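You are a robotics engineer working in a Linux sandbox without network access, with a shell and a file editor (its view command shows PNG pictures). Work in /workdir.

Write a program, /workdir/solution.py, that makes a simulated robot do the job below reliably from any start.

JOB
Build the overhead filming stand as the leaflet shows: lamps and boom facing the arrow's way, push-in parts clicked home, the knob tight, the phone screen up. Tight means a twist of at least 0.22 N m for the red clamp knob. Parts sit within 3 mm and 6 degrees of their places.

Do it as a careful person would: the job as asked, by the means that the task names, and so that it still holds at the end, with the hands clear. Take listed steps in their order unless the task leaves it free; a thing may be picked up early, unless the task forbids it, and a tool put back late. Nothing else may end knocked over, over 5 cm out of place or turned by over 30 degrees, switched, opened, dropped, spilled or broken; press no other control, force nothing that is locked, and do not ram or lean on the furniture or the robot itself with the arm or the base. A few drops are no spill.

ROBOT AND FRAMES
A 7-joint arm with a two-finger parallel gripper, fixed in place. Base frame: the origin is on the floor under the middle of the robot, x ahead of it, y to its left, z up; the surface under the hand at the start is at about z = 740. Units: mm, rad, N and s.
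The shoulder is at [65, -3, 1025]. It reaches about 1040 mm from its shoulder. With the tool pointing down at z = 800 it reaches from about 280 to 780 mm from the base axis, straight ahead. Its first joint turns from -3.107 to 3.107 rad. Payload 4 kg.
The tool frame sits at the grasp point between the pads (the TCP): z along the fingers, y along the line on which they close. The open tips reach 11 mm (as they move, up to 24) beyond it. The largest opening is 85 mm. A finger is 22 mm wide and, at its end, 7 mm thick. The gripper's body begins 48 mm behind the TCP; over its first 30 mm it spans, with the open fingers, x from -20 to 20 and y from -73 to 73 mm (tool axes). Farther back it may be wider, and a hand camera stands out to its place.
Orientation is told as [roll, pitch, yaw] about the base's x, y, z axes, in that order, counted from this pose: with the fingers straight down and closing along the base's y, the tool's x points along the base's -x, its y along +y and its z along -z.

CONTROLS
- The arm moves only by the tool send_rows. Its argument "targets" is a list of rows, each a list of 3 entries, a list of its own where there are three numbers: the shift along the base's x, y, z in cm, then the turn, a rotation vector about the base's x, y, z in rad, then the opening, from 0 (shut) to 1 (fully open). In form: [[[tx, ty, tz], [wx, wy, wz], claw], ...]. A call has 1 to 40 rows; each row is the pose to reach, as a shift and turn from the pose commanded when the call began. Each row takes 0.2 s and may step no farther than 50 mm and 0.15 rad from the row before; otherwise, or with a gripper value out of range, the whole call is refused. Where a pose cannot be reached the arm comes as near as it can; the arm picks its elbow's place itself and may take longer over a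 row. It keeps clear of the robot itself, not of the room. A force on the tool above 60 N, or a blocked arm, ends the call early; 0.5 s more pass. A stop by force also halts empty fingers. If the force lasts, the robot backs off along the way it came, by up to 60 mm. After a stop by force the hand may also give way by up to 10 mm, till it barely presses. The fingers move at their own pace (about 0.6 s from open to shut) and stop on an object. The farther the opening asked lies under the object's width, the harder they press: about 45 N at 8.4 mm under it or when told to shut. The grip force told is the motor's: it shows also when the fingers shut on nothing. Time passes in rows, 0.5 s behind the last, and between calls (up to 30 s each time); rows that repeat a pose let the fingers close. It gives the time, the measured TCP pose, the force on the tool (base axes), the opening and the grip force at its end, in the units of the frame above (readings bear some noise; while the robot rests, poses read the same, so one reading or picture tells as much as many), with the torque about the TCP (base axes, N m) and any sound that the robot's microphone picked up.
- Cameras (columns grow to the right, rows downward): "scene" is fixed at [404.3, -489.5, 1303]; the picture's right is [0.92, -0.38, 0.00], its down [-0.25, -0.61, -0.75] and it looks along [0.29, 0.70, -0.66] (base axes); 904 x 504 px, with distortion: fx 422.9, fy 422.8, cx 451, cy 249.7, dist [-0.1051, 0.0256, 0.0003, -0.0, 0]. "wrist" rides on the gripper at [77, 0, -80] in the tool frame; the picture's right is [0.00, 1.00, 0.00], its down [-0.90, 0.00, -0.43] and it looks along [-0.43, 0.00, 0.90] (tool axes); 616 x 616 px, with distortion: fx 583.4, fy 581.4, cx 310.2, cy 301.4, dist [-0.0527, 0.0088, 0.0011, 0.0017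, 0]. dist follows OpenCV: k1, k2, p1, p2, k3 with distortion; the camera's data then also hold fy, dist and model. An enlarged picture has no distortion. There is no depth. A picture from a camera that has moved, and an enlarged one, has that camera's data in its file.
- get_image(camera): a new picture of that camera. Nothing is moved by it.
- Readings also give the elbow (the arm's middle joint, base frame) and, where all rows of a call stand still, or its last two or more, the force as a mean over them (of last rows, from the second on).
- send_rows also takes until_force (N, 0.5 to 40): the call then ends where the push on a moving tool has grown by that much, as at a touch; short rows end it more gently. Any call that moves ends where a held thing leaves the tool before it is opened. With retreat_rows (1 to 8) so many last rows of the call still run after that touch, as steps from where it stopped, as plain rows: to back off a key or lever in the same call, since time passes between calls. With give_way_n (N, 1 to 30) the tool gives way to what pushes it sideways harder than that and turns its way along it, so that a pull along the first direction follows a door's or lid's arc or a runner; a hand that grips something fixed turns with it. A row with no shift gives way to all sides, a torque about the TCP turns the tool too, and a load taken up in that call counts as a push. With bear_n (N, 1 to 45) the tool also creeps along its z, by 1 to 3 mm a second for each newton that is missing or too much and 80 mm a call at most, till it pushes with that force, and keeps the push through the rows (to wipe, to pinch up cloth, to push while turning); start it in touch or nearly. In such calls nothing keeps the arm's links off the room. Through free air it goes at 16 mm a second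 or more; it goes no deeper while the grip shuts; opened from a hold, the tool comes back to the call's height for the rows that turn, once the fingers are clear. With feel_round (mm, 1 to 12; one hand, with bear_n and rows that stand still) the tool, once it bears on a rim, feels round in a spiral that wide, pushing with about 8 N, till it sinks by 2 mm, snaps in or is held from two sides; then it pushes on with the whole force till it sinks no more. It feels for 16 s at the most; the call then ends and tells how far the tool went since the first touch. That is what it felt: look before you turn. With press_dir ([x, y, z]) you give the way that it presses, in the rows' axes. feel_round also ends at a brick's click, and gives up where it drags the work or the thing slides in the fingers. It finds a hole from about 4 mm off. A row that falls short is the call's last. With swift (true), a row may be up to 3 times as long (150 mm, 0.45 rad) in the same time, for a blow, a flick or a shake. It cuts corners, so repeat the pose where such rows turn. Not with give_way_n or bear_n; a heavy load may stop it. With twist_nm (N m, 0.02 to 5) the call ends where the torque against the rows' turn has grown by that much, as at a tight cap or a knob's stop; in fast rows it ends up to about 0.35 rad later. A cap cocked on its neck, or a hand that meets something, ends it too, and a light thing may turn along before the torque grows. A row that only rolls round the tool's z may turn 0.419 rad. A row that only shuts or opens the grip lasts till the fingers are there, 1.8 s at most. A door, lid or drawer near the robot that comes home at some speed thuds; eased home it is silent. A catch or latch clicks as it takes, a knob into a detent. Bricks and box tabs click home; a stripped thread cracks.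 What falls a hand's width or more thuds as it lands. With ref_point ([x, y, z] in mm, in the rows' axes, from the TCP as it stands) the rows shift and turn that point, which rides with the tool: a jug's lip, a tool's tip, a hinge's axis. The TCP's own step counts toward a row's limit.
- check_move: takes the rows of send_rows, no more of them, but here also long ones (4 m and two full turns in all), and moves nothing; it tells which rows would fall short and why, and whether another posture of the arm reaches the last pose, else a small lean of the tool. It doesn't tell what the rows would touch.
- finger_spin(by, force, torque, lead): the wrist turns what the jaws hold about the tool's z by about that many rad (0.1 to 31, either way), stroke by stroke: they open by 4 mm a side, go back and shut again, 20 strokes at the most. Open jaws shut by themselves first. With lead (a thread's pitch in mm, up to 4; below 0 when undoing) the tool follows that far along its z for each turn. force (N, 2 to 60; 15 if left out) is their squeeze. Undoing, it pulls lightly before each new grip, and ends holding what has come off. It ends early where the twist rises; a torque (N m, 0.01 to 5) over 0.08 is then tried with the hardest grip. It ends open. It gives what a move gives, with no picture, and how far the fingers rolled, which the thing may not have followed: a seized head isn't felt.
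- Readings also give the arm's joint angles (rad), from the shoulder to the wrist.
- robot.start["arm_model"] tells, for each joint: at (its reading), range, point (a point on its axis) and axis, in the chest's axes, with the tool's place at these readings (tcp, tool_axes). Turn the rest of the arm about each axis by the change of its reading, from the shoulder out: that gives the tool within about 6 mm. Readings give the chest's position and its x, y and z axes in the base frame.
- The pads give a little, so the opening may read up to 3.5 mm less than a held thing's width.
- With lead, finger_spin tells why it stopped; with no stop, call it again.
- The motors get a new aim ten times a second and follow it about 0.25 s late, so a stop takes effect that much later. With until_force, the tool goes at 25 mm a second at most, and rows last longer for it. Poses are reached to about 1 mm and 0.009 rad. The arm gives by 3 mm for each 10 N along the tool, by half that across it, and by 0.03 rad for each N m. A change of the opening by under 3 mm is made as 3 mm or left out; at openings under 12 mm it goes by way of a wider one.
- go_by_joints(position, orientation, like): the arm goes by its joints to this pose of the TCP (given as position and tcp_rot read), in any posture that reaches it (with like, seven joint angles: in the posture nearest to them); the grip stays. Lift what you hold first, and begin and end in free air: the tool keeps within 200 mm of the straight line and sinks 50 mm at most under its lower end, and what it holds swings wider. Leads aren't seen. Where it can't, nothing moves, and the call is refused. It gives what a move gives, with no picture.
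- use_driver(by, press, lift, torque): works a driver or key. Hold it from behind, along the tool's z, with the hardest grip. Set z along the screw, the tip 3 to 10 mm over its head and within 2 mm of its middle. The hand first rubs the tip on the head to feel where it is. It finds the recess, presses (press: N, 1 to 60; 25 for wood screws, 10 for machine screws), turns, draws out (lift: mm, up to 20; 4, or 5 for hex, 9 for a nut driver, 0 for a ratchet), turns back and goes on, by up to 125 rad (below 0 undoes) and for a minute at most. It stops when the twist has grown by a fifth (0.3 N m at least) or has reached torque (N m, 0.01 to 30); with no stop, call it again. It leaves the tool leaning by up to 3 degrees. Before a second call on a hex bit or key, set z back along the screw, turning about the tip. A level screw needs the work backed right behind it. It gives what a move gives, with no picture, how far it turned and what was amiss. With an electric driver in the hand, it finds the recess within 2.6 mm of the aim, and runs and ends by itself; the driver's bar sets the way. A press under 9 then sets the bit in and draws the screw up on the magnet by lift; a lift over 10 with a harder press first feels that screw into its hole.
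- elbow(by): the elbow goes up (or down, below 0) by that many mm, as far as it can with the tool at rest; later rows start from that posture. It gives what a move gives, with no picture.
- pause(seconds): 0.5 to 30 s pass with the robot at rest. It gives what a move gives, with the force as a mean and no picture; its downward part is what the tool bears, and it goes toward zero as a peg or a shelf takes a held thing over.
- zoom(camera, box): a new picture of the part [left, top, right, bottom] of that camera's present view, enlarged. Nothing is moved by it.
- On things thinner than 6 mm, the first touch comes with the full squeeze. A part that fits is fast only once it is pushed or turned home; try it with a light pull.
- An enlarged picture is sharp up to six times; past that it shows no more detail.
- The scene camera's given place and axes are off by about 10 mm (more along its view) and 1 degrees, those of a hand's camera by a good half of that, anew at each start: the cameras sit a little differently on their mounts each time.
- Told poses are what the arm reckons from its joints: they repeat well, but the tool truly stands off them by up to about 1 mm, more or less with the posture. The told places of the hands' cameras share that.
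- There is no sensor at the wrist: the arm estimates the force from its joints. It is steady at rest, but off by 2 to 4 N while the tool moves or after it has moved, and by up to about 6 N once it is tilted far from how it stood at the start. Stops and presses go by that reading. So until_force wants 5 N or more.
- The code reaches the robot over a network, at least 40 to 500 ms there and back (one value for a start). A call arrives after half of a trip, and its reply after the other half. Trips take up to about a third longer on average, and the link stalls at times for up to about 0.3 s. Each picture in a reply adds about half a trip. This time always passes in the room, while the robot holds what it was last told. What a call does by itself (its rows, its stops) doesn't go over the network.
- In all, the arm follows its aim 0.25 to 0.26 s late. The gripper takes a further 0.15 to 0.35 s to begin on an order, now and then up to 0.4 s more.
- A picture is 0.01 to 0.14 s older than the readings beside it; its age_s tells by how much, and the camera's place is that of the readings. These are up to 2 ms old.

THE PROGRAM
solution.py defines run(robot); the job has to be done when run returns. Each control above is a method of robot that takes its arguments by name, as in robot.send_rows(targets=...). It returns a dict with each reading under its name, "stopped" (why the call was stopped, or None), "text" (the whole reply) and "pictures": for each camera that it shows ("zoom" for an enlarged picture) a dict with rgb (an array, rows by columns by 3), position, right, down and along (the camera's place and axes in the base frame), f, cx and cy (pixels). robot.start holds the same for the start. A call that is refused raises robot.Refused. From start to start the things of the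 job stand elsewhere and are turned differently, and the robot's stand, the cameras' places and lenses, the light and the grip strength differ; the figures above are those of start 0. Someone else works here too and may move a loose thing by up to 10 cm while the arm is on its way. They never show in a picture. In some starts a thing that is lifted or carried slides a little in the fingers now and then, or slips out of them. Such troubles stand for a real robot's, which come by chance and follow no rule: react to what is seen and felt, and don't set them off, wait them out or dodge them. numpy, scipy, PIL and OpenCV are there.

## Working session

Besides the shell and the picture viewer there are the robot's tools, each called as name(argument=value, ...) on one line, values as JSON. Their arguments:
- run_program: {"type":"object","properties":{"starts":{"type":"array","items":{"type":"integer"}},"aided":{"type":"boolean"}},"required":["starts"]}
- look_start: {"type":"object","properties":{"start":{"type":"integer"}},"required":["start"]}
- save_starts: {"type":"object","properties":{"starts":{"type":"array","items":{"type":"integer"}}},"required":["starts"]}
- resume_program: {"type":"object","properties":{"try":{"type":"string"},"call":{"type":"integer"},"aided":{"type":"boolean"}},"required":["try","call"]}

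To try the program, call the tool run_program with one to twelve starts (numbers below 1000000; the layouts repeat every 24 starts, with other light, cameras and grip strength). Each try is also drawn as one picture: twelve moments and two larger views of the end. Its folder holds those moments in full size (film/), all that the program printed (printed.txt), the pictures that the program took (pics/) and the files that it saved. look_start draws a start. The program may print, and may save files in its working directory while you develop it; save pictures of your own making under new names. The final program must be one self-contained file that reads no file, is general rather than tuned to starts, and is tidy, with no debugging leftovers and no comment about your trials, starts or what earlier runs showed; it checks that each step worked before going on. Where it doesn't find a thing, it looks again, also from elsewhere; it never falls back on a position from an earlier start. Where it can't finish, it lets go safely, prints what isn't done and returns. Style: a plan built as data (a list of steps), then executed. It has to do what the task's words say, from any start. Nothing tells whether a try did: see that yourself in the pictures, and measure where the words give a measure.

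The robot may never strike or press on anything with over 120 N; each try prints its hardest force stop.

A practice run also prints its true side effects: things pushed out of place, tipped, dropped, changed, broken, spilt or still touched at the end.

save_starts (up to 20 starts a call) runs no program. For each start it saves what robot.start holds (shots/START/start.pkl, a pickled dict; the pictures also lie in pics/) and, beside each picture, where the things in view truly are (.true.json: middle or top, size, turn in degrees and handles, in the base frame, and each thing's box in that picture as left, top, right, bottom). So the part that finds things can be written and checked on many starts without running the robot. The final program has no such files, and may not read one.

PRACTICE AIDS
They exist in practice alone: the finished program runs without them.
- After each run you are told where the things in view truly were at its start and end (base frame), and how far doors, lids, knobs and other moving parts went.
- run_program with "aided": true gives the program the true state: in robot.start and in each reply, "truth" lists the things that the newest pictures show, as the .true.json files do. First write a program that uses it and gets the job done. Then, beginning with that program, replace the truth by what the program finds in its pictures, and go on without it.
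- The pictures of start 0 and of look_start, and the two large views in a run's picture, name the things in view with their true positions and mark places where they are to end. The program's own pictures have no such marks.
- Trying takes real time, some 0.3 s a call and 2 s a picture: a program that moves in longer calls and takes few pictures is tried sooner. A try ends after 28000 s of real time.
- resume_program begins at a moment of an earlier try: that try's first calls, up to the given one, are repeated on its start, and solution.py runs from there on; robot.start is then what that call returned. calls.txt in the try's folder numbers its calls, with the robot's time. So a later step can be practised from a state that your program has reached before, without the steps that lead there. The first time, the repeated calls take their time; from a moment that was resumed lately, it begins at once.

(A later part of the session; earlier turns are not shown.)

```bash
cd /workdir; ls; ls runs | tail -8; wc -l src/*; cat runs/031_start24/notes.txt | head -80
```

```text
dev
old
pics
runs
shots
solution.py
src
start0
026_start83
026_start84
027_start83
028_start83
029_start83
030_start83
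031_start24
031_start48
    94 src/a_head.py
   157 src/b_solids.py
   151 src/c_models.py
   225 src/d_view.py
    44 src/e_search.py
   110 src/e_search2.py
   199 src/f_arm.py
   201 src/g_bench.py
   355 src/h_plan.py
   127 src/i_scout.py
   446 src/j_job.py
  2109 total
  [1] search for ['cradle', 'boom', 'phone', 'knob', 'weight', 'weight', 'lamp', 'lamp', 'column', 'microphone'] in 9 views
  found cradle 1 0.66 [449.18 -73.4  753.96]
  found boom 1 0.81 [721.06 -10.29 778.08]
  found phone 1 0.77 [ 555.08 -235.49  763.44]
  found knob 1 0.73 [522.48 324.14 757.58]
  found weight 1 0.84 [509.42 233.26 757.44]
  found weight 1 0.72 [331.91 152.4  750.86]
  found lamp 1 0.65 [739.03 414.41 790.5 ]
  found lamp 1 0.15 [781.17  -5.42 791.3 ]
  found column 1 0.62 [640.63 245.51 834.3 ]
  found microphone 1 0.62 [689.29 188.27 791.45]
  [2] search for ['lamp'] in 17 views
  found lamp 1 0.25 [816.23 264.93 785.15]
  found lamp 2 0.61 [942.02 282.43 754.2 ]
  survey crad [449 -73 754] t0; boom [721 -10 778] t0; phon [ 555 -235  763] t0; knob [522 324 758] t0; weig [509 233 757] t0; weig [332 152 751] t6; lamp [739 414 791] t1; lamp [942 282 754] t90; colu [641 246 834] t0; micr [689 188 791] t0
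STEP 0 microphone after call 53 t 118.5 wall 184 cpu 69 {'send_rows': 76, 'get_image': 28, 'zoom': 8, 'elbow': 3}
  [3] locate microphone m 0.66 d [ 0.24 -0.41 -0.39] [0.  0.  5.6] at [689.53 187.85 749.06] rpy [  0.   -0.  -47.5]
  grasp cost 0.17 w 24 skew 0.00 open 44 grip [ 1.86 -1.86 84.42] rpy [  0.  -10.3 135. ]
  [4] before grasp microphone m 0.82 d [-0.28  0.7  -0.04] [ 0.2  0.  -0.1] at [689.25 188.55 749.02] rpy [ -0.    0.2 -77.6]
  [5] in hand microphone m 0.69 d [ 0.09  0.1  -0.03] [ 0.2  0.3 -0.1] at [532.52 132.4  815.59] rpy [ -0.2   0.2 -90. ]
  [6] host foot m 0.81 d [-0.16 -0.37 -0.36] [-0.  0. -0.] at [575.03  91.94 750.27] rpy [  0.    0.1 -90. ]
  [7] in hand microphone m 0.70 d [-0.09 -0.06 -0.02] [-0.1  0.1 -0.1] at [532.41 131.29 779.52] rpy [ -0.   -0.2 -90.1]
  [8] host foot m 0.85 d [ 0.29 -0.12 -0.01] [-0. -0.  0.] at [575.33  91.82 750.26] rpy [  0.    0.1 -90. ]
      > 71 t 183.7 {'until_force': 7} F [-2.7, 1.7, 1.8] Mz -0.05 gap 23.6 p [530.7, 130.4, 847.4] stopped in row 5: force; 
  lowered -0.35
  [9] in hand microphone m 0.73 d [-0.25 -0.34 -0.22] [-0.5  0.4 -0.1] at [532.48 132.07 763.11] rpy [ -0.   -0.3 -90.1]
  [10] host foot m 0.88 d [-0.14  0.    0.04] [-0. -0.  0.] at [575.18  91.82 750.29] rpy [  0.    0.1 -90. ]
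  misfit 0.42 -0.21 0.01
      > 79 t 195.1 {'until_force': 7} F [-0.8, -2.6, 0.9] Mz -0.03 gap 0.0 p [533.3, 133.7, 870.7] stopped in row 5: force; 
      > 80 t 198.0 {'bear_n': 13} F [-1.7, -2.0, 13.8] Mz 0.0 gap 0.0 p [534.7, 133.9, 870.6] 
  pressed 13 -1.01 0 0
      > 81 t 201.0 {'bear_n': 17} F [-3.3, -1.3, 17.7] Mz -0.09 gap 0.0 p [533.6, 133.5, 869.6] heard: snap
  pressed 17 -2.01 1 0
  [11] inspect microphone m 0.76 d [-0.2 -0.8 -0.5] [ 0.5  0.1 -0. ] at [532.04 131.8  762.22] rpy [ -0.1   0.1 -90.2]
  result 0.12 -1.09 0.0
STEP 1 left lamp after call 88 t 215.3 wall 287 cpu 73 {'send_rows': 159, 'get_image': 39, 'zoom': 13, 'elbow': 3}
  [12] locate lamp m 0.65 d [ 3.98  0.07 -1.72] [-0.3 -2.1  0.2] at [743.87 414.72 742.79] rpy [  0.8  -3.3 -14.5]
  [13] locate lamp m 0.65 d [ 0.11 -0.14 -1.  ] [ 0.  -0.  -0.2] at [988.12 281.46 753.  ] rpy [ 63.5 -90.  -64.7]
  grasp cost 0.32 w 36 skew 0.00 open 56 grip [-5.91  0.   90.23] rpy [  0.  -25.8   0. ]
  [14] before grasp lamp m 0.67 d [-0.61 -0.39 -0.71] [-0.3  0.4  0.2] at [743.26 414.33 742.08] rpy [  0.4  -3.1 -14.3]
  [15] in hand lamp m 0.84 d [-0.53  1.82 -1.05] [ 2.6 -0.   0.5] at [618.92  49.13 813.94] rpy [ -0.    2.9 -89.5]
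  [16] host foot m 0.84 d [-0.44  0.59 -0.16] [-0. -0. -0.] at [574.74  92.41 750.14] rpy [  0.    0.1 -90. ]
  [17] in hand lamp m 0.86 d [ 0.12  0.45 -0.  ] [ 0.3 -0.1  0.2] at [619.64  48.74 778.74] rpy [  0.4   0.5 -89.9]
  [18] host foot m 0.86 d [-0.12  0.13  0.01] [-0. -0. -0.] at [574.62  92.54 750.15] rpy [  0.1   0.1 -90. ]
      > 109 t 248.4 {'until_force': 7} F [-1.4, 0.9, 0.0] Mz 0.17 gap 36.0 p [620.5, 58.3, 865.4] stopped in row 3: force; 
  lowered 11.28
      > 110 t 265.6 {'bear_n': 12, 'feel_round': 4} F [-4.0, 3.1, 10.1] Mz 0.41 gap 36.0 p [621.4, 58.7, 865.4] the tool went since the first touch: [0.8, 0.3, 0.0]
  felt 12.38
  [19] in hand lamp m 0.85 d [-0.03 -0.01  0.04] [-0.  0.  0.] at [619.68  46.64 775.87] rpy [ -0.1  -0.1 -90.1]
  [20] host foot m 0.86 d [ 0.09 -0.03 -0.02] [-0. -0.  0.] at [574.71  92.51 750.13] rpy [  0.1   0.  -90. ]
  misfit 1.83 12.73 0.01
  [21] in hand lamp m 0.82 d [-0.06 -0.39 -0.1 ] [-0.1  0.1  0.1] at [619.34  46.11 815.4 ] rpy [ -0.2  -0.2 -90.1]
  [22] host foot m 0.85 d [ 0.1  -0.13 -0.04] [-0. -0.  0.] at [574.8   92.38 750.08] rpy [  0.1   0.  -90. ]
  [23] in hand lamp m 0.87 d [0.07 0.41 0.08] [ 0.1 -0.1 -0. ] at [619.85  48.51 779.54] rpy [  0.2   0.2 -89.6]
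  [24] host foot m 0.85 d [-0.03  0.28 -0.08] [-0. -0. -0.] at [574.78  92.66 750.  ] rpy [  0.1   0.  -90. ]
  lowered 0.81
  [25] in hand lamp m 0.85 d [0.05 0.42 0.08] [ 0.1 -0.   0.1] at [619.89  47.97 763.93] rpy [ -0.   0. -90.]
  [26] host foot m 0.88 d [-0.   -0.08 -0.01] [-0.  0.  0.] at [574.77  92.58 749.99] rpy [  0.1   0.  -90. ]
  misfit 0.61 0.9 0.0
      > 127 t 286.6 {'until_force': 7} F [1.0, 0.9, 1.9] Mz 0.03 gap 0.0 p [620.4, 50.7, 878.7] stopped in row 5: force; 
      > 128 t 289.6 {'bear_n': 13} F [0.8, -0.6, 13.2] Mz 0.03 gap 0.0 p [620.9, 50.8, 878.4] 
  pressed 13 -2.45 1 0
      > 129 t 292.6 {'bear_n': 17} F [-1.2, -0.4, 17.7] Mz -0.02 gap 0.0 p [620.2, 50.4, 877.4] heard: snap
  pressed 17 -3.45 2 0
  [27] inspect lamp m 0.68 d [ 0.75 -0.83 -0.8 ] [ 0.1 -0.6 -0.3] at [620.37  48.16 763.16] rpy [  0.4   0.1 -90.3]
  result 0.75 0.12 0.01
STEP 2 right lamp after call 135 t 301.2 wall 427 cpu 80 {'send_rows': 272, 'get_image': 51, 'zoom': 22, 'elbow': 3}
  [28] locate lamp m 0.65 d [ 0.68 -0.11 -0.71] [-0.   0.   0.1] at [988.8  281.35 752.29] rpy [ 54.2 -90.  -55.3]
  grasp None
  park lamp cost 7.29 w 36 skew 0.34 open 85.0 grip [19.71 24.74 89.14] rpy [ 19.7 -30.9 179.6]
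  [29] before grasp lamp m 0.68 d [-1.01  0.92 -0.97] [-0.1  0.9  0.7] at [987.79 282.26 751.32] rpy [ -4.4 -89.1   4. ]
      > 144 t 350.6 {} F [-3.8, 0.9, 1.2] Mz 0.16 gap 0.0 p [898.9, 307.7, 771.8] stopped in row 3: the held thing left the tool; the commanded pose is now the measured one
trouble: the fingers closed to 0.0 mm on the lamp
  why 
  [30] locate lamp m 0.09 d [15.    2.    1.72] [-179.9   -2.5    1.5] at [1002.79  284.27  753.04] rpy [-16.4  90.  165.6]
  [31] search for ['lamp'] in 4 views
  found lamp 1 0.14 [772.96 161.13 784.36]
  found lamp 2 0.61 [959.86 266.64 753.57]
  seek crad [449 -73 754] t0; boom [721 -10 778] t0; phon [ 555 -235  763] t0; knob [522 324 758] t0; weig [509 233 757] t0; weig [332 152 751] t6; lamp [960 267 754] t90; colu [641 246 834] t0
  [32] locate lamp m 0.66 d [-0.64  0.4  -0.23] [ 0.  -0.   0.3] at [996.79 240.5  753.14] rpy [ -7.8 -90.  -27.1]
```

```bash
cd /workdir; cat src/a_head.py src/b_solids.py src/c_models.py
```

```text
"""Builds the overhead filming stand.

The parts are found by fitting models of them to the edges in the wrist camera's pictures.
Each step of PLAN picks one part, measures how it sits in the fingers, fits it and checks it.
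Units are mm, rad and N; poses are 4 x 4 matrices in the base frame unless said otherwise.
"""
import copy
import itertools
import re
from contextlib import suppress
from dataclasses import dataclass
from functools import cache

import cv2
import numpy as np
from scipy.optimize import least_squares
from scipy.spatial.transform import Rotation

PI = np.pi
UP = np.array([0.0, 0.0, 1.0])


class Trouble(Exception):
    """An attempt went wrong; the step may be tried again."""


# ---------------------------------------------------------------- poses

def pose(shift=(0, 0, 0), turn=(0, 0, 0)):
    T = np.eye(4)
    T[:3, :3] = cv2.Rodrigues(np.array(turn, float))[0]
    T[:3, 3] = shift
    return T


def spin(angle):
    return pose(turn=(0, 0, angle))


def inverse(T):
    out = np.eye(4)
    out[:3, :3] = T[:3, :3].T
    out[:3, 3] = -T[:3, :3].T @ T[:3, 3]
    return out


def apply(T, points):
    return np.asarray(points, float) @ T[:3, :3].T + T[:3, 3]


def shifted(T, shift):
    return pose(shift) @ T


def turned(T, turn, about):
    """T turned by a rotation vector about a point."""
    return pose(about, turn) @ shifted(T, -np.asarray(about, float))


def turn_between(A, B):
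    """The rotation vector that takes the axes of A to those of B."""
    return Rotation.from_matrix(B[:3, :3] @ A[:3, :3].T).as_rotvec()


def halfway(A, B):
    return turned(shifted(A, (B - A)[:3, 3] / 2), turn_between(A, B) / 2, (A + B)[:3, 3] / 2)


def unit(v):
    return v / np.maximum(np.linalg.norm(v, axis=-1, keepdims=True), 1e-12)


def length(v):
    return float(np.linalg.norm(v))


def swing(a, b):
    """The smallest rotation vector that takes direction a to direction b."""
    axis = np.cross(a, b)
    return unit(axis) * np.arctan2(length(axis), np.dot(a, b))


def heading(v):
    return float(np.arctan2(v[1], v[0]))


def second(pair):
    return pair[1]


def wrap(angle):
    return (angle + PI) % (2 * PI) - PI


# ---------------------------------------------------------------- solids

def rect(a, b, radius=0.0):
    corners = np.array([[1, 1], [-1, 1], [-1, -1], [1, -1]]) * [a / 2 - radius, b / 2 - radius]
    if not radius:
        return corners
    arcs = [(k + np.linspace(0, 1, 5)) * PI / 2 for k in range(4)]
    return np.vstack([c + radius * np.c_[np.cos(t), np.sin(t)] for c, t in zip(corners, arcs)])


def disc(diameter, sides=32):
    t = np.arange(sides) * 2 * PI / sides
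    return diameter / 2 * np.c_[np.cos(t), np.sin(t)]


class Solid:
    """An outline drawn up through levels (z, or z and an inset), less its holes."""

    def __init__(self, outline, levels, at=(0, 0), colour=None, holes=()):
        outline = np.array(outline, float)
        half = np.abs(outline).max(0)
        levels = [level if isinstance(level, tuple) else (level, 0) for level in levels]
        rings = np.array([np.c_[outline * (1 - inset / half) + at, np.full(len(outline), z)]
                          for z, inset in levels])
        ahead = np.roll(rings, -1, axis=1)
        sides = unit(np.cross(ahead[:-1] - rings[:-1], rings[1:] - rings[:-1]))
        caps = np.tile(UP, (1, len(outline), 1))
        normals = np.concatenate([-caps, sides, caps])
        level_edges = rings, ahead, normals[:-1], normals[1:]
        rising_edges = rings[:-1], rings[1:], np.roll(sides, 1, axis=1), sides
        self.edges = [np.vstack([a.reshape(-1, 3), b.reshape(-1, 3)])
                      for a, b in zip(level_edges, rising_edges)]
        self.corners = rings.reshape(-1, 3)
        self.normals = np.vstack([sides.reshape(-1, 3), -UP, UP])
        self.offsets = (self.corners @ self.normals.T).max(0)
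        self.low, self.high = self.corners.min(0), self.corners.max(0)
        self.colour, self.holes = colour, holes

    def depth(self, points):
        """How far points lie inside the material (below 0: outside)."""
        depth = (self.offsets - points @ self.normals.T).min(-1)
        for hole in self.holes:
            depth = np.minimum(depth, (points @ hole.normals[:-2].T - hole.offsets[:-2]).max(-1))
        return depth

    def span(self, eye, points):
        """Where each line of sight enters and leaves the hull, in shares of its length."""
        rate = (points - eye) @ self.normals.T
        rate[np.abs(rate) < 1e-9] = 1e-9
        share = (self.offsets - self.normals @ eye) / rate
        return (np.where(rate < 0, share, 0).max(1).clip(0, 1),
                np.where(rate > 0, share, 1).min(1).clip(0, 1))

    def blocks(self, eye, points):
        """The share of each line of sight that runs through material."""
        enter, leave = self.span(eye, points)
        share = np.maximum(leave - enter, 0)
        for hole in self.holes:
            a, b = hole.span(eye, points)
            share -= np.maximum(np.minimum(b, leave) - np.maximum(a, enter), 0)
        return share

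    def surface(self, step):
        """Points on the hull, about one step apart, with their normals."""
        middle, half = self.corners.mean(0), (self.high - self.low) / 2
        ticks = [(np.arange(n) + 0.5) / n * 2 - 1 for n in np.ceil(2 * half / step).astype(int)]
        rays = [np.array(list(itertools.product(*(ticks[:k] + [[-1, 1]] + ticks[k + 1:])))) * half
                for k in range(3)]
        rays = np.vstack(rays) + self.low + half - middle
        reach = (rays @ self.normals.T) / (self.offsets - self.normals @ middle)
        return middle + rays / reach.max(1)[:, None], self.normals[reach.argmax(1)]


class Shape:
    """A rigid thing made of solids, with samples of its edges and of its coloured faces."""

    def __init__(self, solids, step=2.0):
        self.solids, self.step = solids, step
        self.corners = np.vstack([s.corners for s in solids])
        self.low, self.high = self.corners.min(0), self.corners.max(0)
        self.middle = (self.low + self.high) / 2
        self.radius = length(self.high - self.low) / 2
        self.balls = np.array([[*(s.low + s.high) / 2, length(s.high - s.low) / 2] for s in solids])
        self.sample_edges(step)
        self.sample_faces(2 * step)

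    def holds(self, points):
        return np.any([s.depth(points) > 0 for s in self.solids], axis=0)

    def sample_edges(self, step):
        every = [s for solid in self.solids for s in (solid, *solid.holes)]
        a, b, left, right = (np.vstack(c) for c in zip(*(s.edges for s in every)))
        size = np.linalg.norm(b - a, axis=1)
        count = np.ceil(size / step).astype(int)
        edge = np.repeat(np.arange(len(a)), count)
        share = np.concatenate([(np.arange(n) + 0.5) / n for n in count])
        points = a[edge] + (b - a)[edge] * share[:, None]
        along, left, right = unit(b - a)[edge], left[edge], right[edge]
        sharp = (left * right).sum(1) < 0.8
        across = np.cross(along, left)
        around = sum(self.holds(points + 0.1 * (np.cos(t) * left + np.sin(t) * across)).astype(int)
                     for t in (np.arange(12) + 0.5) * PI / 6)
        real = (around > 0) & (around < 12) & ((around != 6) | ~sharp)
        self.points, self.along, self.sharp = points[real], along[real], sharp[real]
        self.left, self.right, self.size = left[real], right[real], (size / count)[edge][real]

    def sample_faces(self, step):
        found = [s.surface(step) for s in self.solids]
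        points, normals = (np.vstack(c) for c in zip(*found))
        colours = np.repeat([s.colour or "" for s in self.solids], [len(p) for p, _ in found])
        bare = self.holds(points - 0.05 * normals) & ~self.holds(points + 0.05 * normals)
        self.skin, self.skin_normals, self.skin_colours = points[bare], normals[bare], colours[bare]

    def hides(self, eye, points):
        """Which points the shape hides from the eye, all in the shape's own frame."""
        hidden = np.zeros(len(points), bool)
        far = np.linalg.norm(points - eye, axis=1)
        balls = self.balls[:, :3] - eye
        ahead = (balls @ (points - eye).T / far).clip(0, far)
        passing = (balls ** 2).sum(1)[:, None] - 2 * ahead * (balls @ (points - eye).T / far) + ahead ** 2
        passing = passing < self.balls[:, 3:] ** 2
        for k in np.flatnonzero(passing.any(1)):
            near = passing[k] & ~hidden
            if near.any():
                hidden[near] = self.solids[k].blocks(eye, points[near]) * far[near] > 0.05
        return hidden

    def outline(self, eye):
        """The edge samples that show from the eye: sharp edges and the rims of round faces."""
        sight = eye - self.points
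        rim = ((sight * self.left).sum(1) > 0) != ((sight * self.right).sum(1) > 0)
        index = np.flatnonzero(self.sharp | rim)
        return index[~self.hides(eye, self.points[index])]




def distances(points, shape, most):
    """About how far points, in a shape's frame, are from it, up to most (below 0: inside)."""
    far = np.full(len(points), float(most))
    for box in (shape, *shape.solids):
        near = ((points > box.low - most) & (points < box.high + most)).all(1)
        if box is shape and not near.any():
            break
        if box is not shape and near.any():
            far[near] = np.minimum(far[near], -box.depth(points[near]))
    return far


def clearance(shape, T, others, most=25.0):
    """About the least distance from the shape to the other things, up to most (below 0: overlap)."""
    least = most
    for other, U in others:
        if length(apply(T, shape.middle) - apply(U, other.middle)) < shape.radius + other.radius + most:
            least = min(least, distances(apply(inverse(U) @ T, shape.points), other, most).min(),
                        distances(apply(inverse(T) @ U, other.points), shape, most).min())
    return least
# ---------------------------------------------------------------- the kit

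BOARD_THICKNESS, PIN, SLOT = 9.0, -66.3, 104.0


def block(a, b, levels, at=(0, 0), colour=None, holes=()):
    return Solid(rect(a, b), levels, at, colour, holes)


def socket(outer, inner, levels, at, colour):
    return Solid(outer, levels, at, colour, [Solid(inner, levels, at)])


def foot_shape():
    """Origin under the plate's middle, x along the arrow. The whole stand is told in this frame."""
    return Shape([
        Solid(rect(124, 124, 8), [0, 12], colour="blue"),
        socket(rect(34, 34), rect(20.3, 20.3), [12, 40], (8, 0), "blue"),
        socket(rect(20, 20), rect(10.3, 10.3), [12, 25], (44, 45), "blue"),
        socket(rect(20, 20), rect(10.3, 10.3), [12, 25], (44, -45), "blue"),
        socket(disc(20), disc(8.3), [12, 25], (-40, -43), "blue"),
        block(16, 8, [12, 12.3], (38, 0), "yellow"),
        Solid([[13, 0], [0, 11], [0, -11]], [12, 12.3], (46, 0), "yellow")])


def board_shape():
    """The parts board with its holders, in the foot's frame."""
    brackets = [block(a, b, [0, 5], (sx * (70 - a / 2), sy * (70 - b / 2)), "dark")
                for sx in (1, -1) for sy in (1, -1) for a, b in ((30, 8), (8, 30))]
    return Shape([
        block(700, 260, [-BOARD_THICKNESS, 0], (38, 20), "wood"), *brackets,
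        socket(rect(22, 22), rect(9, 9), [0, 12], (-127, 10), "dark"),
        socket(rect(40, 40), rect(21, 21), [0, 24], (-127, 95), "dark"),
        socket(rect(24, 24), rect(11, 11), [0, 12], (-197, 95), "dark"),
        socket(rect(24, 24), rect(11, 11), [0, 12], (-262, 95), "dark"),
        socket(rect(38, 60), rect(31, 15), [0, 13], (223, -20), "dark"),
        block(40, 96, [0, 9], (328, -20), "dark")], 5.0)


def microphone_shape():
    return Shape([
        Solid(disc(8, 16), [0, 12]),
        Solid(disc(15), [12, 55], colour="steel"),
        Solid(disc(24), [(55, 3.5), 61, 78, (81.5, 2.8), (84, 8)], colour="dark")], 1.5)


def lamp_shape():
    """The light faces along x."""
    head = [(64, 2.5), (64.7, 0.7), 66.5, 89.5, (91.3, 0.7), (92, 2.5)]
    return Shape([
        block(10, 10, [0, 12]),
        Solid(disc(16), [12, 64], colour="dark"),
        Solid(rect(22, 36, 2.6), head, colour="white"),
        block(0.4, 30, [67, 89], (11.2, 0), "yellow")], 1.5)


def column_shape():
    return Shape([
        block(20, 20, [(0, 0.8), 0.8, 133], colour="steel"),
        block(34, 34, [133, 141], colour="dark"),
        block(20, 20, [141, 156.5, (159, 1.6)], colour="steel"),
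        Solid(disc(7.6, 16), [159, 166, (167.5, 1.2)])], 1.5)


def boom_shape():
    """Origin under the square hole; the slot lies along x, the pin behind."""
    holes = [block(20.3, 20.3, [0, 20]), block(30.3, 14.3, [0, 20], (SLOT, 0))]
    return Shape([
        Solid(rect(223, 32, 6), [0, 20], (23.5, 0), "brown", holes),
        Solid(disc(8, 16), [20, 51, (54, 1.5)], (PIN, 0))])


def knob_shape():
    star = disc(42, 24)
    star[1::2] *= 39 / 42
    teeth = [Solid(star[[k - 1, k, k + 1]], [3, 14], colour="red") for k in range(0, 24, 2)]
    bore = [Solid(disc(8.5), [0, 14])]
    return Shape([Solid(star[1::2], [3, 14], colour="red", holes=bore), *teeth,
                  Solid(disc(34), [0, 3], colour="red", holes=bore)], 1.5)


def weight_shape():
    return Shape([socket(disc(38), disc(9), [0, 14], (0, 0), "grey")], 1.5)


def cradle_shape():
    solids = [block(30, 14, [0, 12]), block(40, 56, [12, 17], colour="yellow")]
    for sy in (1, -1):
        window = block(20, 17, [12, 17], (0, sy * 50))
        solids.append(block(67, 38.5, [12, 17], (0, sy * 47.25), "yellow", [window]))
        for sx in (1, -1):
            solids.append(block(2, 30.5, [17, 23.5], (sx * 32.5, sy * 51.25)))
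            solids.append(block(17, 2, [17, 23.5], (sx * 21.5, sy * 65.5)))
    return Shape(solids)


def phone_shape():
    """The speaker's slit lies along y."""
    return Shape([
        Solid(rect(58, 124, 7.5), [0, 8], colour="red"),
        Solid(rect(53.5, 119.5, 5), [8, 8.2], colour="glass"),
        block(14, 1.6, [8.2, 8.4], (0, 56))])


FOOT, BOARD = foot_shape(), board_shape()
TABLE = Shape([block(1800, 840, [-40, -BOARD_THICKNESS], (38, 0))], 60.0)
LEAFLET = Shape([block(420, 305, [-3, 0], (0, 152.5))], 6.0)
LEAFLET_PLACE = pose((38, 197, -7), (PI / 3, 0, 0))
EASEL = Shape([block(420, 192, [-BOARD_THICKNESS, -6], (38, 293))], 8.0)
UNDER_LEAFLET = Solid([[0, -3], [94, -167], [305, -3]], [-210, 210])  # in the order y, z, x of the leaflet
WALL = Shape([block(1800, 40, [-40, 900], (38, 450))], 60.0)
SHAPES = {"foot": FOOT, "microphone": microphone_shape(), "lamp": lamp_shape(), "column": column_shape(),
          "boom": boom_shape(), "knob": knob_shape(), "weight": weight_shape(),
          "cradle": cradle_shape(), "phone": phone_shape()}


# ---------------------------------------------------------------- the hand

OPEN = 85.0
WRIST = 310.0
CAMERA_PITCH = 0.4448
CAMERA = pose((77, 0, -80.9), (0, -CAMERA_PITCH, 0)) @ spin(PI / 2)
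DOWN = pose(turn=(0, PI, 0))


def tip_reach(gap):
    """How far the finger tips stand out beyond the TCP at an opening."""
    return 11 + float(np.sqrt(57.1 ** 2 - (37.6 - (OPEN - gap) / 2) ** 2)) - 43


@cache
def finger_shape(gap):
    """The fingers at an opening in whole mm, in the tool's frame."""
    tip, half = tip_reach(gap), gap / 2
    solids = []
    for side in (1, -1):
        solids += [block(22, 7.5, [tip - 38, tip], (0, side * (half + 3.75))),
                   block(22, 15, [tip - 42, tip - 22], (0, side * (half + 8))),
                   block(40, 31, [tip - 62, tip - 38], (0, side * (half + 16)))]
    return Shape(solids, 4.0)


@cache
def hand_shape(gap):
    """The fingers with their linkage, the gripper's body, the cameras and the wrist."""
    return Shape([
        *finger_shape(gap).solids, block(40, 2 * max(64, gap / 2 + 31), [-98, -48]),
        Solid(disc(84, 12), [-150, -66]), Solid(disc(100, 12), [-WRIST - 45, -140]),
        block(170, 46, [-125, -68], (17, 0)), block(45, 96, [-185, -130], (60, 0))], 7.0)
```

```bash
cd /workdir; cat src/f_arm.py src/g_bench.py
```

```text
# ---------------------------------------------------------------- the arm

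UPPER_ARM, FOREARM = 420.8, 314.4
LONGEST_REACH, SHORTEST_REACH = 730.0, 300.0
WRIST_BEND = 1.98
GIVE = 0.6  # mm that the commanded pose runs ahead of the tool for each N of a push
SPLAY = 0.17  # the share of a downward push by which the arm also pushes away from its base


def tool_pose(reading):
    T = pose(reading["position"])
    T[:3, :3] = Rotation.from_euler("xyz", reading["tcp_rot"]).as_matrix() @ DOWN[:3, :3]
    return T


def lean_and_yaw(T):
    """The tool's turn as a lean of its z from straight down, after a turn about the vertical."""
    lean = swing(-UP, T[:3, 2])
    return lean, heading(-(pose(turn=-lean) @ T)[:3, 0])


def leaning(position, lean, yaw):
    return pose(position, lean) @ spin(yaw) @ DOWN


def between(A, B, extra_turns=0, step=40.0, turn=0.13):
    """Poses from A (left out) to B. The way bends round the robot, and may add full turns of yaw."""
    (lean_a, yaw_a), (lean_b, yaw_b) = lean_and_yaw(A), lean_and_yaw(B)
    a, b = A[:3, 3], B[:3, 3]
    yaw = wrap(yaw_b - yaw_a) + 2 * PI * extra_turns
    sweep = wrap(heading(b) - heading(a))
    sweep *= abs(sweep) > 0.3
    end = apply(spin(-sweep), b)
    count = int(max((length(end - a) + abs(sweep) * 800) / step, (abs(yaw) + length(lean_b - lean_a)) / turn)) + 1
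    return [leaning(apply(spin(u * sweep), a + u * (end - a)), lean_a + u * (lean_b - lean_a), yaw_a + u * yaw)
            for u in np.arange(1, count + 1) / count]


class Arm:
    """The robot's controls, in terms of tool poses.

    aim is the commanded pose, load the held part, grip the tool's pose in that part's frame, width the
    opening at which it was taken; snaps and pops count the push fits that were heard to go home and to let go.
    """

    def __init__(self, robot):
        self.robot = robot
        self.reading = robot.start
        self.aim = tool_pose(robot.start)
        self.opening = OPEN
        self.load = self.grip = None
        self.width = self.snaps = self.pops = 0
        self.mount = np.eye(4)
        self.lens = View(robot.start["pictures"]["wrist"])
        chest = np.array(robot.start["chest position"], float)
        self.shoulder = chest + np.array(robot.start["arm_model"]["point"][0]) * [1, 1, 0]

    @property
    def tool(self):
        return tool_pose(self.reading)

    @property
    def gap(self):
        return self.reading["finger_gap"]

    @property
    def twist(self):
        return self.reading["ft_torque"][2]

    def posture(self, T):
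        """Wrist, elbow and spare reach in mm for a tool pose, with the elbow straight up."""
        wrist = T[:3, 3] - WRIST * T[:3, 2]
        far = length(wrist - self.shoulder)
        out = (wrist - self.shoulder) / far
        along = min((far ** 2 + UPPER_ARM ** 2 - FOREARM ** 2) / (2 * far), UPPER_ARM)
        elbow = self.shoulder + along * out + np.sqrt(UPPER_ARM ** 2 - along ** 2) * unit(UP - out[2] * out)
        bend = np.arccos(np.clip(unit(wrist - elbow) @ T[:3, 2], -1, 1))
        return wrist, elbow, min(LONGEST_REACH - far, far - SHORTEST_REACH, (WRIST_BEND - bend) * 150)

    def spare(self, T):
        return self.posture(T)[2]

    def roll(self, T):
        """About the last joint's angle at a tool pose."""
        wrist, elbow, _ = self.posture(T)
        side = unit(np.cross(UP, wrist - self.shoulder))
        side = pose(turn=swing(unit(wrist - elbow), T[:3, 2]))[:3, :3] @ side
        return np.arctan2(side @ T[:3, 0], -side @ T[:3, 1])

    def rows(self, poses, start):
        rows, last = [], np.zeros(3)
        for T in poses:
            turn = turn_between(start, T)
            last = min((turn + 2 * PI * k * unit(turn) for k in (0, -1, 1)), key=lambda w: length(w - last))
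            rows.append([((T[:3, 3] - start[:3, 3]) / 10).tolist(), last.tolist(), self.opening / OPEN])
        return rows

    def listen(self, reply):
        heard = " ".join(re.findall(r"heard:.*", reply["text"]))
        self.snaps += heard.count("snap")
        self.pops += heard.count("pop")
        return reply

    def send(self, poses, **options):
        """Sends rows and keeps track of the commanded pose; gives the reason if they were stopped."""
        reading = self.reading = self.listen(self.robot.send_rows(targets=self.rows(poses, self.aim), **options))
        self.aim = self.tool if reading["stopped"] or "out of reach" in reading["text"] else poses[-1]
        if self.load and (self.gap < self.width - 6 or "left the tool" in reading["text"]):
            self.width = 0
            raise Trouble(f"the {self.load.kind} slipped")
        return reading["stopped"]

    def unwind(self):
        """Turns the first joint towards the tool if it stands reversed, which would keep the arm from part of the table."""
        bearing, angles = heading(self.aim[:3, 3]), self.reading["joint angles"]
        for reach, roll in itertools.product((450, 380), np.copysign(2, angles[6]) * np.array([1, -1])):
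            if abs(self.reading["joint angles"][0] - bearing) > PI / 2:
                with suppress(self.robot.Refused):
                    self.reading = self.robot.go_by_joints(
                        position=apply(spin(bearing), (reach, 0, 1100)).tolist(),
                        orientation=[0, 0, float(wrap(bearing + roll + PI))], like=[bearing, 0.3, 0, 1.4, 0, 1.45, float(roll)])
                    self.aim = self.tool

    def raise_elbow(self):
        """Brings the elbow back up, as turning the tool makes it wander to the side."""
        for _ in range(4):
            height = self.reading["elbow"][2]
            sag = self.posture(self.aim)[1][2] - height
            if sag > 45:
                self.reading = self.listen(self.robot.elbow(by=float(sag)))
            if self.reading["elbow"][2] < height + 10:
                break

    def follow(self, poses):
        """Moves through free air; tells whether the arm got there."""
        poses = [*poses, poses[-1]]
        for first in range(0, len(poses), 20):
            some = poses[first:first + 20]
            self.raise_elbow()
            if self.send(some):
                raise Trouble(f"a move was stopped: {self.reading['stopped']}")
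            if self.aim is not some[-1] and not self.near(some[-1], 8, 0.015):
                break
        if not self.near(poses[-1], 2.5, 0.03) and self.near(poses[-1], 30, 0.2):
            self.aim = self.tool
            self.line(poses[-1], until_force=10)
        return self.near(poses[-1], 4, 0.04)

    def near(self, T, far, angle):
        return length((self.tool - T)[:3, 3]) < far and length(turn_between(self.tool, T)) < angle

    def line(self, goal, step=20.0, **options):
        """Moves straight to a pose; gives the reason if it is stopped."""
        return self.send([*between(self.aim, goal, step=step, turn=0.08), goal], **options)

    def open_to(self, opening):
        self.opening = min(opening, OPEN)
        self.send([self.aim] * 3)

    def bear(self, force, rows, way=-UP, **options):
        """Pushes with a force, which lasts till the next move."""
        if not self.send([self.aim] * rows, bear_n=force, press_dir=way.tolist(), **options):
            self.aim = shifted(self.tool, GIVE * max(0, self.reading["wrist_force"][2]) * way)

    def turns_to(self, poses):
        """How many full turns must be added to a way to keep the last joint in its range."""
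        angles = self.reading["joint angles"]
        now = angles[6] + wrap(self.roll(self.aim) - angles[6])
        end = now + np.unwrap([self.roll(T) for T in (self.aim, *poses)])[-1] - self.roll(self.aim)
        return -int(np.round(end / (2 * PI)))

    def view(self, picture):
        """A picture from the wrist camera. Its pose tells the tool's more finely than the readings do."""
        tool = camera_pose(picture) @ inverse(CAMERA)
        self.aim = halfway(self.aim, tool)
        return View(picture, self.mount, [(finger_shape(round(self.gap)), tool)])

    def look(self, points=None, margin=8.0):
        """A picture from the wrist camera, enlarged to the points if any are given."""
        if points is None:
            return self.view(self.listen(self.robot.get_image(camera="wrist"))["pictures"]["wrist"])
        self.lens.told, self.lens.mount = self.aim @ CAMERA, self.mount
        pixels, depth = self.lens.project(points)
        size = np.array(self.lens.rgb.shape[1::-1])
        low, high = pixels.min(0).clip(0, size), pixels.max(0).clip(0, size)
        half = (high - low).max() / 2 + margin * self.lens.K[0, 0] / np.median(depth)
        half = np.clip(half, size.min() / 11, size.min() / 2)
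        middle = ((low + high) / 2).clip(half, size - half)
        box = [int(v) for v in np.r_[middle - half, middle + half]]
        return self.view(self.listen(self.robot.zoom(camera="wrist", box=box))["pictures"]["zoom"])


def viewing(target, distance, bearing, slant):
    """The tool pose from which the camera looks at a point along a bearing, slant off the vertical."""
    T = spin(bearing) @ pose(turn=(0, CAMERA_PITCH - slant, 0)) @ DOWN
    sight = apply(spin(bearing), (np.sin(slant), 0, -np.cos(slant)))
    return shifted(T, target - distance * sight - T[:3, :3] @ CAMERA[:3, 3])


# ---------------------------------------------------------------- what is on the bench

KIT = ("cradle", "boom", "phone", "knob", "weight", "weight", "lamp", "lamp", "column", "microphone")
RESTS = ([0], [PI / 2, PI], np.radians([12, 24, 36, 48, 60, 72, 81, 99]))
LEAST_MERIT, GOOD_MERIT = 0.42, 0.5
COARSE, FINE = (5, 3, 2, 1.2, 0.8), (2, 1.2, 0.7, 0.4, 0.25)


@dataclass(eq=False)
class Part:
    kind: str
    pose: np.ndarray = None
    fitted: bool = False

    @property
    def shape(self):
        return SHAPES[self.kind]

    @property
    def middle(self):
        return apply(self.pose, self.shape.middle)


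def merit(shape, T, views, others):
    """How well the views bear out a pose: above LEAST_MERIT the thing is there."""
    shares, seen = np.array([agreement(shape, T, [view], others) for view in views] or [(0, 0)]).T
    coloured, shown = colouring(shape, T, views, others)
    enough = np.sort(seen)[-2:].mean() / (3 * shape.radius)
    return shares @ seen / max(seen.sum(), 1e-6) * min(1.0, enough) * min(1.0, coloured / shown / 0.7)


def level(T):
    """The rotation vector that stands the nearest of a pose's axes upright."""
    axis = T[:3, np.abs(T[2, :3]).argmax()]
    return swing(axis * np.sign(axis[2]), UP)


def plain(kind, T):
    """Of the poses in which a round part looks the same, the one that has its y level and a weight's z up."""
    if kind not in ("microphone", "weight"):
        return T
    if kind == "weight" and T[2, 2] < 0:
        T = turned(T, PI * T[:3, 0], apply(T, SHAPES[kind].middle))
    return T @ spin(heading(T[2, :2]))


class Bench:
    """The foot, the leaflet and the parts, as last seen."""

    def __init__(self, foot):
        self.board = foot
        self.leaflet = foot @ LEAFLET_PLACE
        self.foot = Part("foot", foot, True)
        self.parts = [self.foot, *(Part(kind) for kind in KIT)]

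    def loose(self, kind=None):
        """The parts that are still to be fitted and whose places are known."""
        return [part for part in self.parts if part.pose is not None and not part.fitted and kind in (None, part.kind)]

    def missing(self):
        return [part for part in self.parts if part.pose is None]

    def others(self, *but):
        return [(part.shape, part.pose) for part in self.parts if part.pose is not None and part not in but]

    def things(self, *but):
        return [(BOARD, self.board), (LEAFLET, self.leaflet), *self.others(*but)]

    def obstacles(self, *but):
        easel = self.leaflet @ inverse(LEAFLET_PLACE)
        return [*self.things(*but), (TABLE, self.board), (WALL, self.board), (EASEL, easel)]

    def delicate(self, *but):
        """The things that a touch could knock over or push away."""
        return [(LEAFLET, self.leaflet), *((part.shape, part.pose) for part in self.loose() if part not in but)]

    def over(self, points, shape, margin=0):
        local = apply(inverse(self.board), points)[:, :2]
        return ((local > shape.low[:2] - margin) & (local < shape.high[:2] + margin)).all(1)

    def ground(self, points):
        """The height of the table, the board, a holder or the foot's plate under points."""
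        local = apply(inverse(self.board), points)
        height = np.full(len(local), -BOARD_THICKNESS)
        for solid in (*BOARD.solids, FOOT.solids[0]):
            local[:, 2] = solid.high[2] - 0.1
            height = np.where(solid.depth(local) > 0, np.maximum(height, solid.high[2]), height)
        return self.board[2, 3] + height

    def grounded(self, shape, T):
        """A pose raised or lowered until the shape touches the ground."""
        skin = apply(T, shape.skin)
        return shifted(T, np.quantile(self.ground(skin) - skin[:, 2], 0.99) * UP)

    def fit_leaflet(self, views):
        """Finds the leaflet, which stands somewhere behind the board."""
        slack = np.eye(3), (30, 30, 0.1, 0.0005, 0.0005, 0.1)
        fits = [fit(LEAFLET, self.board @ pose((x, y, 0)) @ LEAFLET_PLACE, views, (), (25, 18, 12, 8, 5, 3, 2, 1), slack)
                for x in range(-200, 201, 25) for y in (-15, 15)]
        self.leaflet = max(fits, key=lambda T: agreement(LEAFLET, T, views, tolerance=1.5)[0])

    def refit(self, part, guess, views, reaches, slack=None):
        """A part's pose near a guess, and its merit."""
        shape, others = part.shape, self.things(part)
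        views = [view for view in views if view.covers(apply(guess, shape.points[::10])).any()]
        T = fit(shape, guess, views, others, reaches, slack)
        return T, merit(shape, T, views, others)

    def yellowness(self, part, T, views):
        """Above 0 if the views show yellow where a pose has the lamp's face, below 0 if they show none."""
        yellow, shown = colouring(part.shape, T, views, self.things(part), ["yellow"])
        return 2 * yellow - shown

    def at_rest(self, part, guess, views, reaches=COARSE, slack=None):
        """Like refit, for a part that lies somewhere. Fronts and the knob's top are easily mistaken."""
        T, worth = self.refit(part, guess, views, reaches, slack)
        if part.kind in ("lamp", "phone"):
            T, worth = max((T, worth), self.refit(part, T @ spin(PI), views, reaches[-1:], slack),
                           key=lambda found: found[1] + self.yellowness(part, found[0], views))
        if part.kind == "knob" and T[2, 2] < 0:
            over = self.refit(part, turned(T, PI * T[:3, 0], apply(T, (0, 0, 8.5))), views, reaches, slack)
            T, worth = max((T, 0.9 * worth), over, key=second)
        return plain(part.kind, T), worth * self.possible(part, T, 7)

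    def settle(self, part, guess, views):
        """Like at_rest, but also tries the poses round about, as parallel edges can catch a fit."""
        shape = part.shape
        best = self.at_rest(part, guess, views)
        hops = np.diag([3, 3, 7, 0.2, 0.2, 0.2]) * np.r_[np.ones(3), np.full(3, min(1, 30 / shape.radius))]
        for hop in (*hops, *-hops):
            T = nudged(best[0], hop, apply(best[0], shape.middle))
            best = max(best, self.at_rest(part, T, views, (3, 1.5, 0.8)), key=second)
        T = turned(best[0], level(best[0]), apply(best[0], shape.middle))
        flat = max((self.at_rest(part, U, views, COARSE, (np.eye(3), (30, 30, 1, 0.001, 0.001, 0.7)))
                    for U in (T, self.grounded(shape, T))), key=second)
        return flat if flat[1] > 0.95 * best[1] else best

    def review(self, views):
        """Forgets the places of loose parts that the views should show well and do not."""
        for part in self.loose():
            close = [view for view in views if length(part.middle - view.pose[:3, 3]) < 540]
            if agreement(part.shape, part.pose, close, self.things(part))[1] > 6 * part.shape.radius:
                if self.refit(part, part.pose, close, (3, 1.5, 0.8))[1] < 0.6 * LEAST_MERIT:
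                    part.pose = None

    def tiles(self, views):
        """The middles of the squares of table that at least two of the views show."""
        ticks = np.arange(-1100, 1100, TILE)
        tiles = np.array([(x, y, self.board[2, 3]) for x in ticks for y in ticks])
        return tiles[(sum(view.covers(tiles, -60) for view in views) >= 2) & self.over(tiles, TABLE, TILE / 2)]

    def search(self, views, rests=RESTS, least=LEAST_MERIT, perches=None):
        """Looks in the views for the parts whose places are not known: upright first, then lying, then leaning.

        They are sought on the table, or else round the given perches and at their heights.
        """
        tiles, ground = (perches, lambda places: places[:, 2]) if perches else (self.tiles(views), self.ground)
        doubtful = []
        for tilts in rests:
            maps, cell = [], 4 if len(tilts) < 3 else 6
            for part in self.missing():
                maps = maps or [edge_maps(view, self.things(), cell + 1) for view in views]
                rough = guesses(part.kind, tilts, tiles, views, maps, ground, cell)
                T, worth = self.best_fit(part, rough, views, 10 * len(tilts))
                note("found", part.kind, len(tilts), worth, T is not None and apply(T, part.shape.middle))
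                part.pose = T if worth > GOOD_MERIT else None
                doubtful.append((worth, part, T))
        for worth, part, T in sorted(doubtful, key=lambda found: -found[0]):
            if worth > least and part.pose is None and self.possible(part, T, 7):
                part.pose = T

    def best_fit(self, part, rough, views, tries):
        """The best of the first few distinct guesses once they are fitted, and its merit."""
        shape, fits = part.shape, []
        ends = np.array([[0, 0, 0], [0, 0, shape.high[2]], [shape.high[0] * (part.kind == "boom"), 0, 0]])
        marks = np.array([apply(T, ends).ravel() for T in rough])
        left = np.ones(len(rough), bool)
        for _ in range(20 * tries):
            if len(fits) == tries or not left.any() or any(worth > 0.6 for _, worth in fits[:-2]):
                break
            first = left.argmax()
            possible = self.possible(part, rough[first], 11)
            left &= np.abs(marks - marks[first]).max(1) > (12 if possible else 5)
            if possible:
                fits.append(self.at_rest(part, rough[first], views))
        T, worth = max(fits, key=second, default=(None, 0))
        return self.settle(part, T, views) if worth > 0.6 * LEAST_MERIT else (T, worth)

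    def possible(self, part, T, slack):
        """Whether a part could rest at a pose: borne under its middle, not inside another thing nor behind the leaflet."""
        points, middle = apply(T, part.shape.skin), apply(T, part.shape.middle)
        if any(length(middle - apply(U, shape.middle)) < 12 for shape, U in self.others(part)):
            return False
        if (UNDER_LEAFLET.depth(apply(inverse(self.leaflet), points)[:, [1, 2, 0]]) > 0).mean() > 0.4:
            return False
        far = np.min([distances(apply(inverse(U), points), shape, slack) for shape, U in self.obstacles(part)], 0)
        touching = np.float32(points[far < slack, :2])
        return (len(touching) > 2 and far.min() > -slack
                and cv2.pointPolygonTest(cv2.convexHull(touching), tuple(middle[:2]), True) > -12)
```

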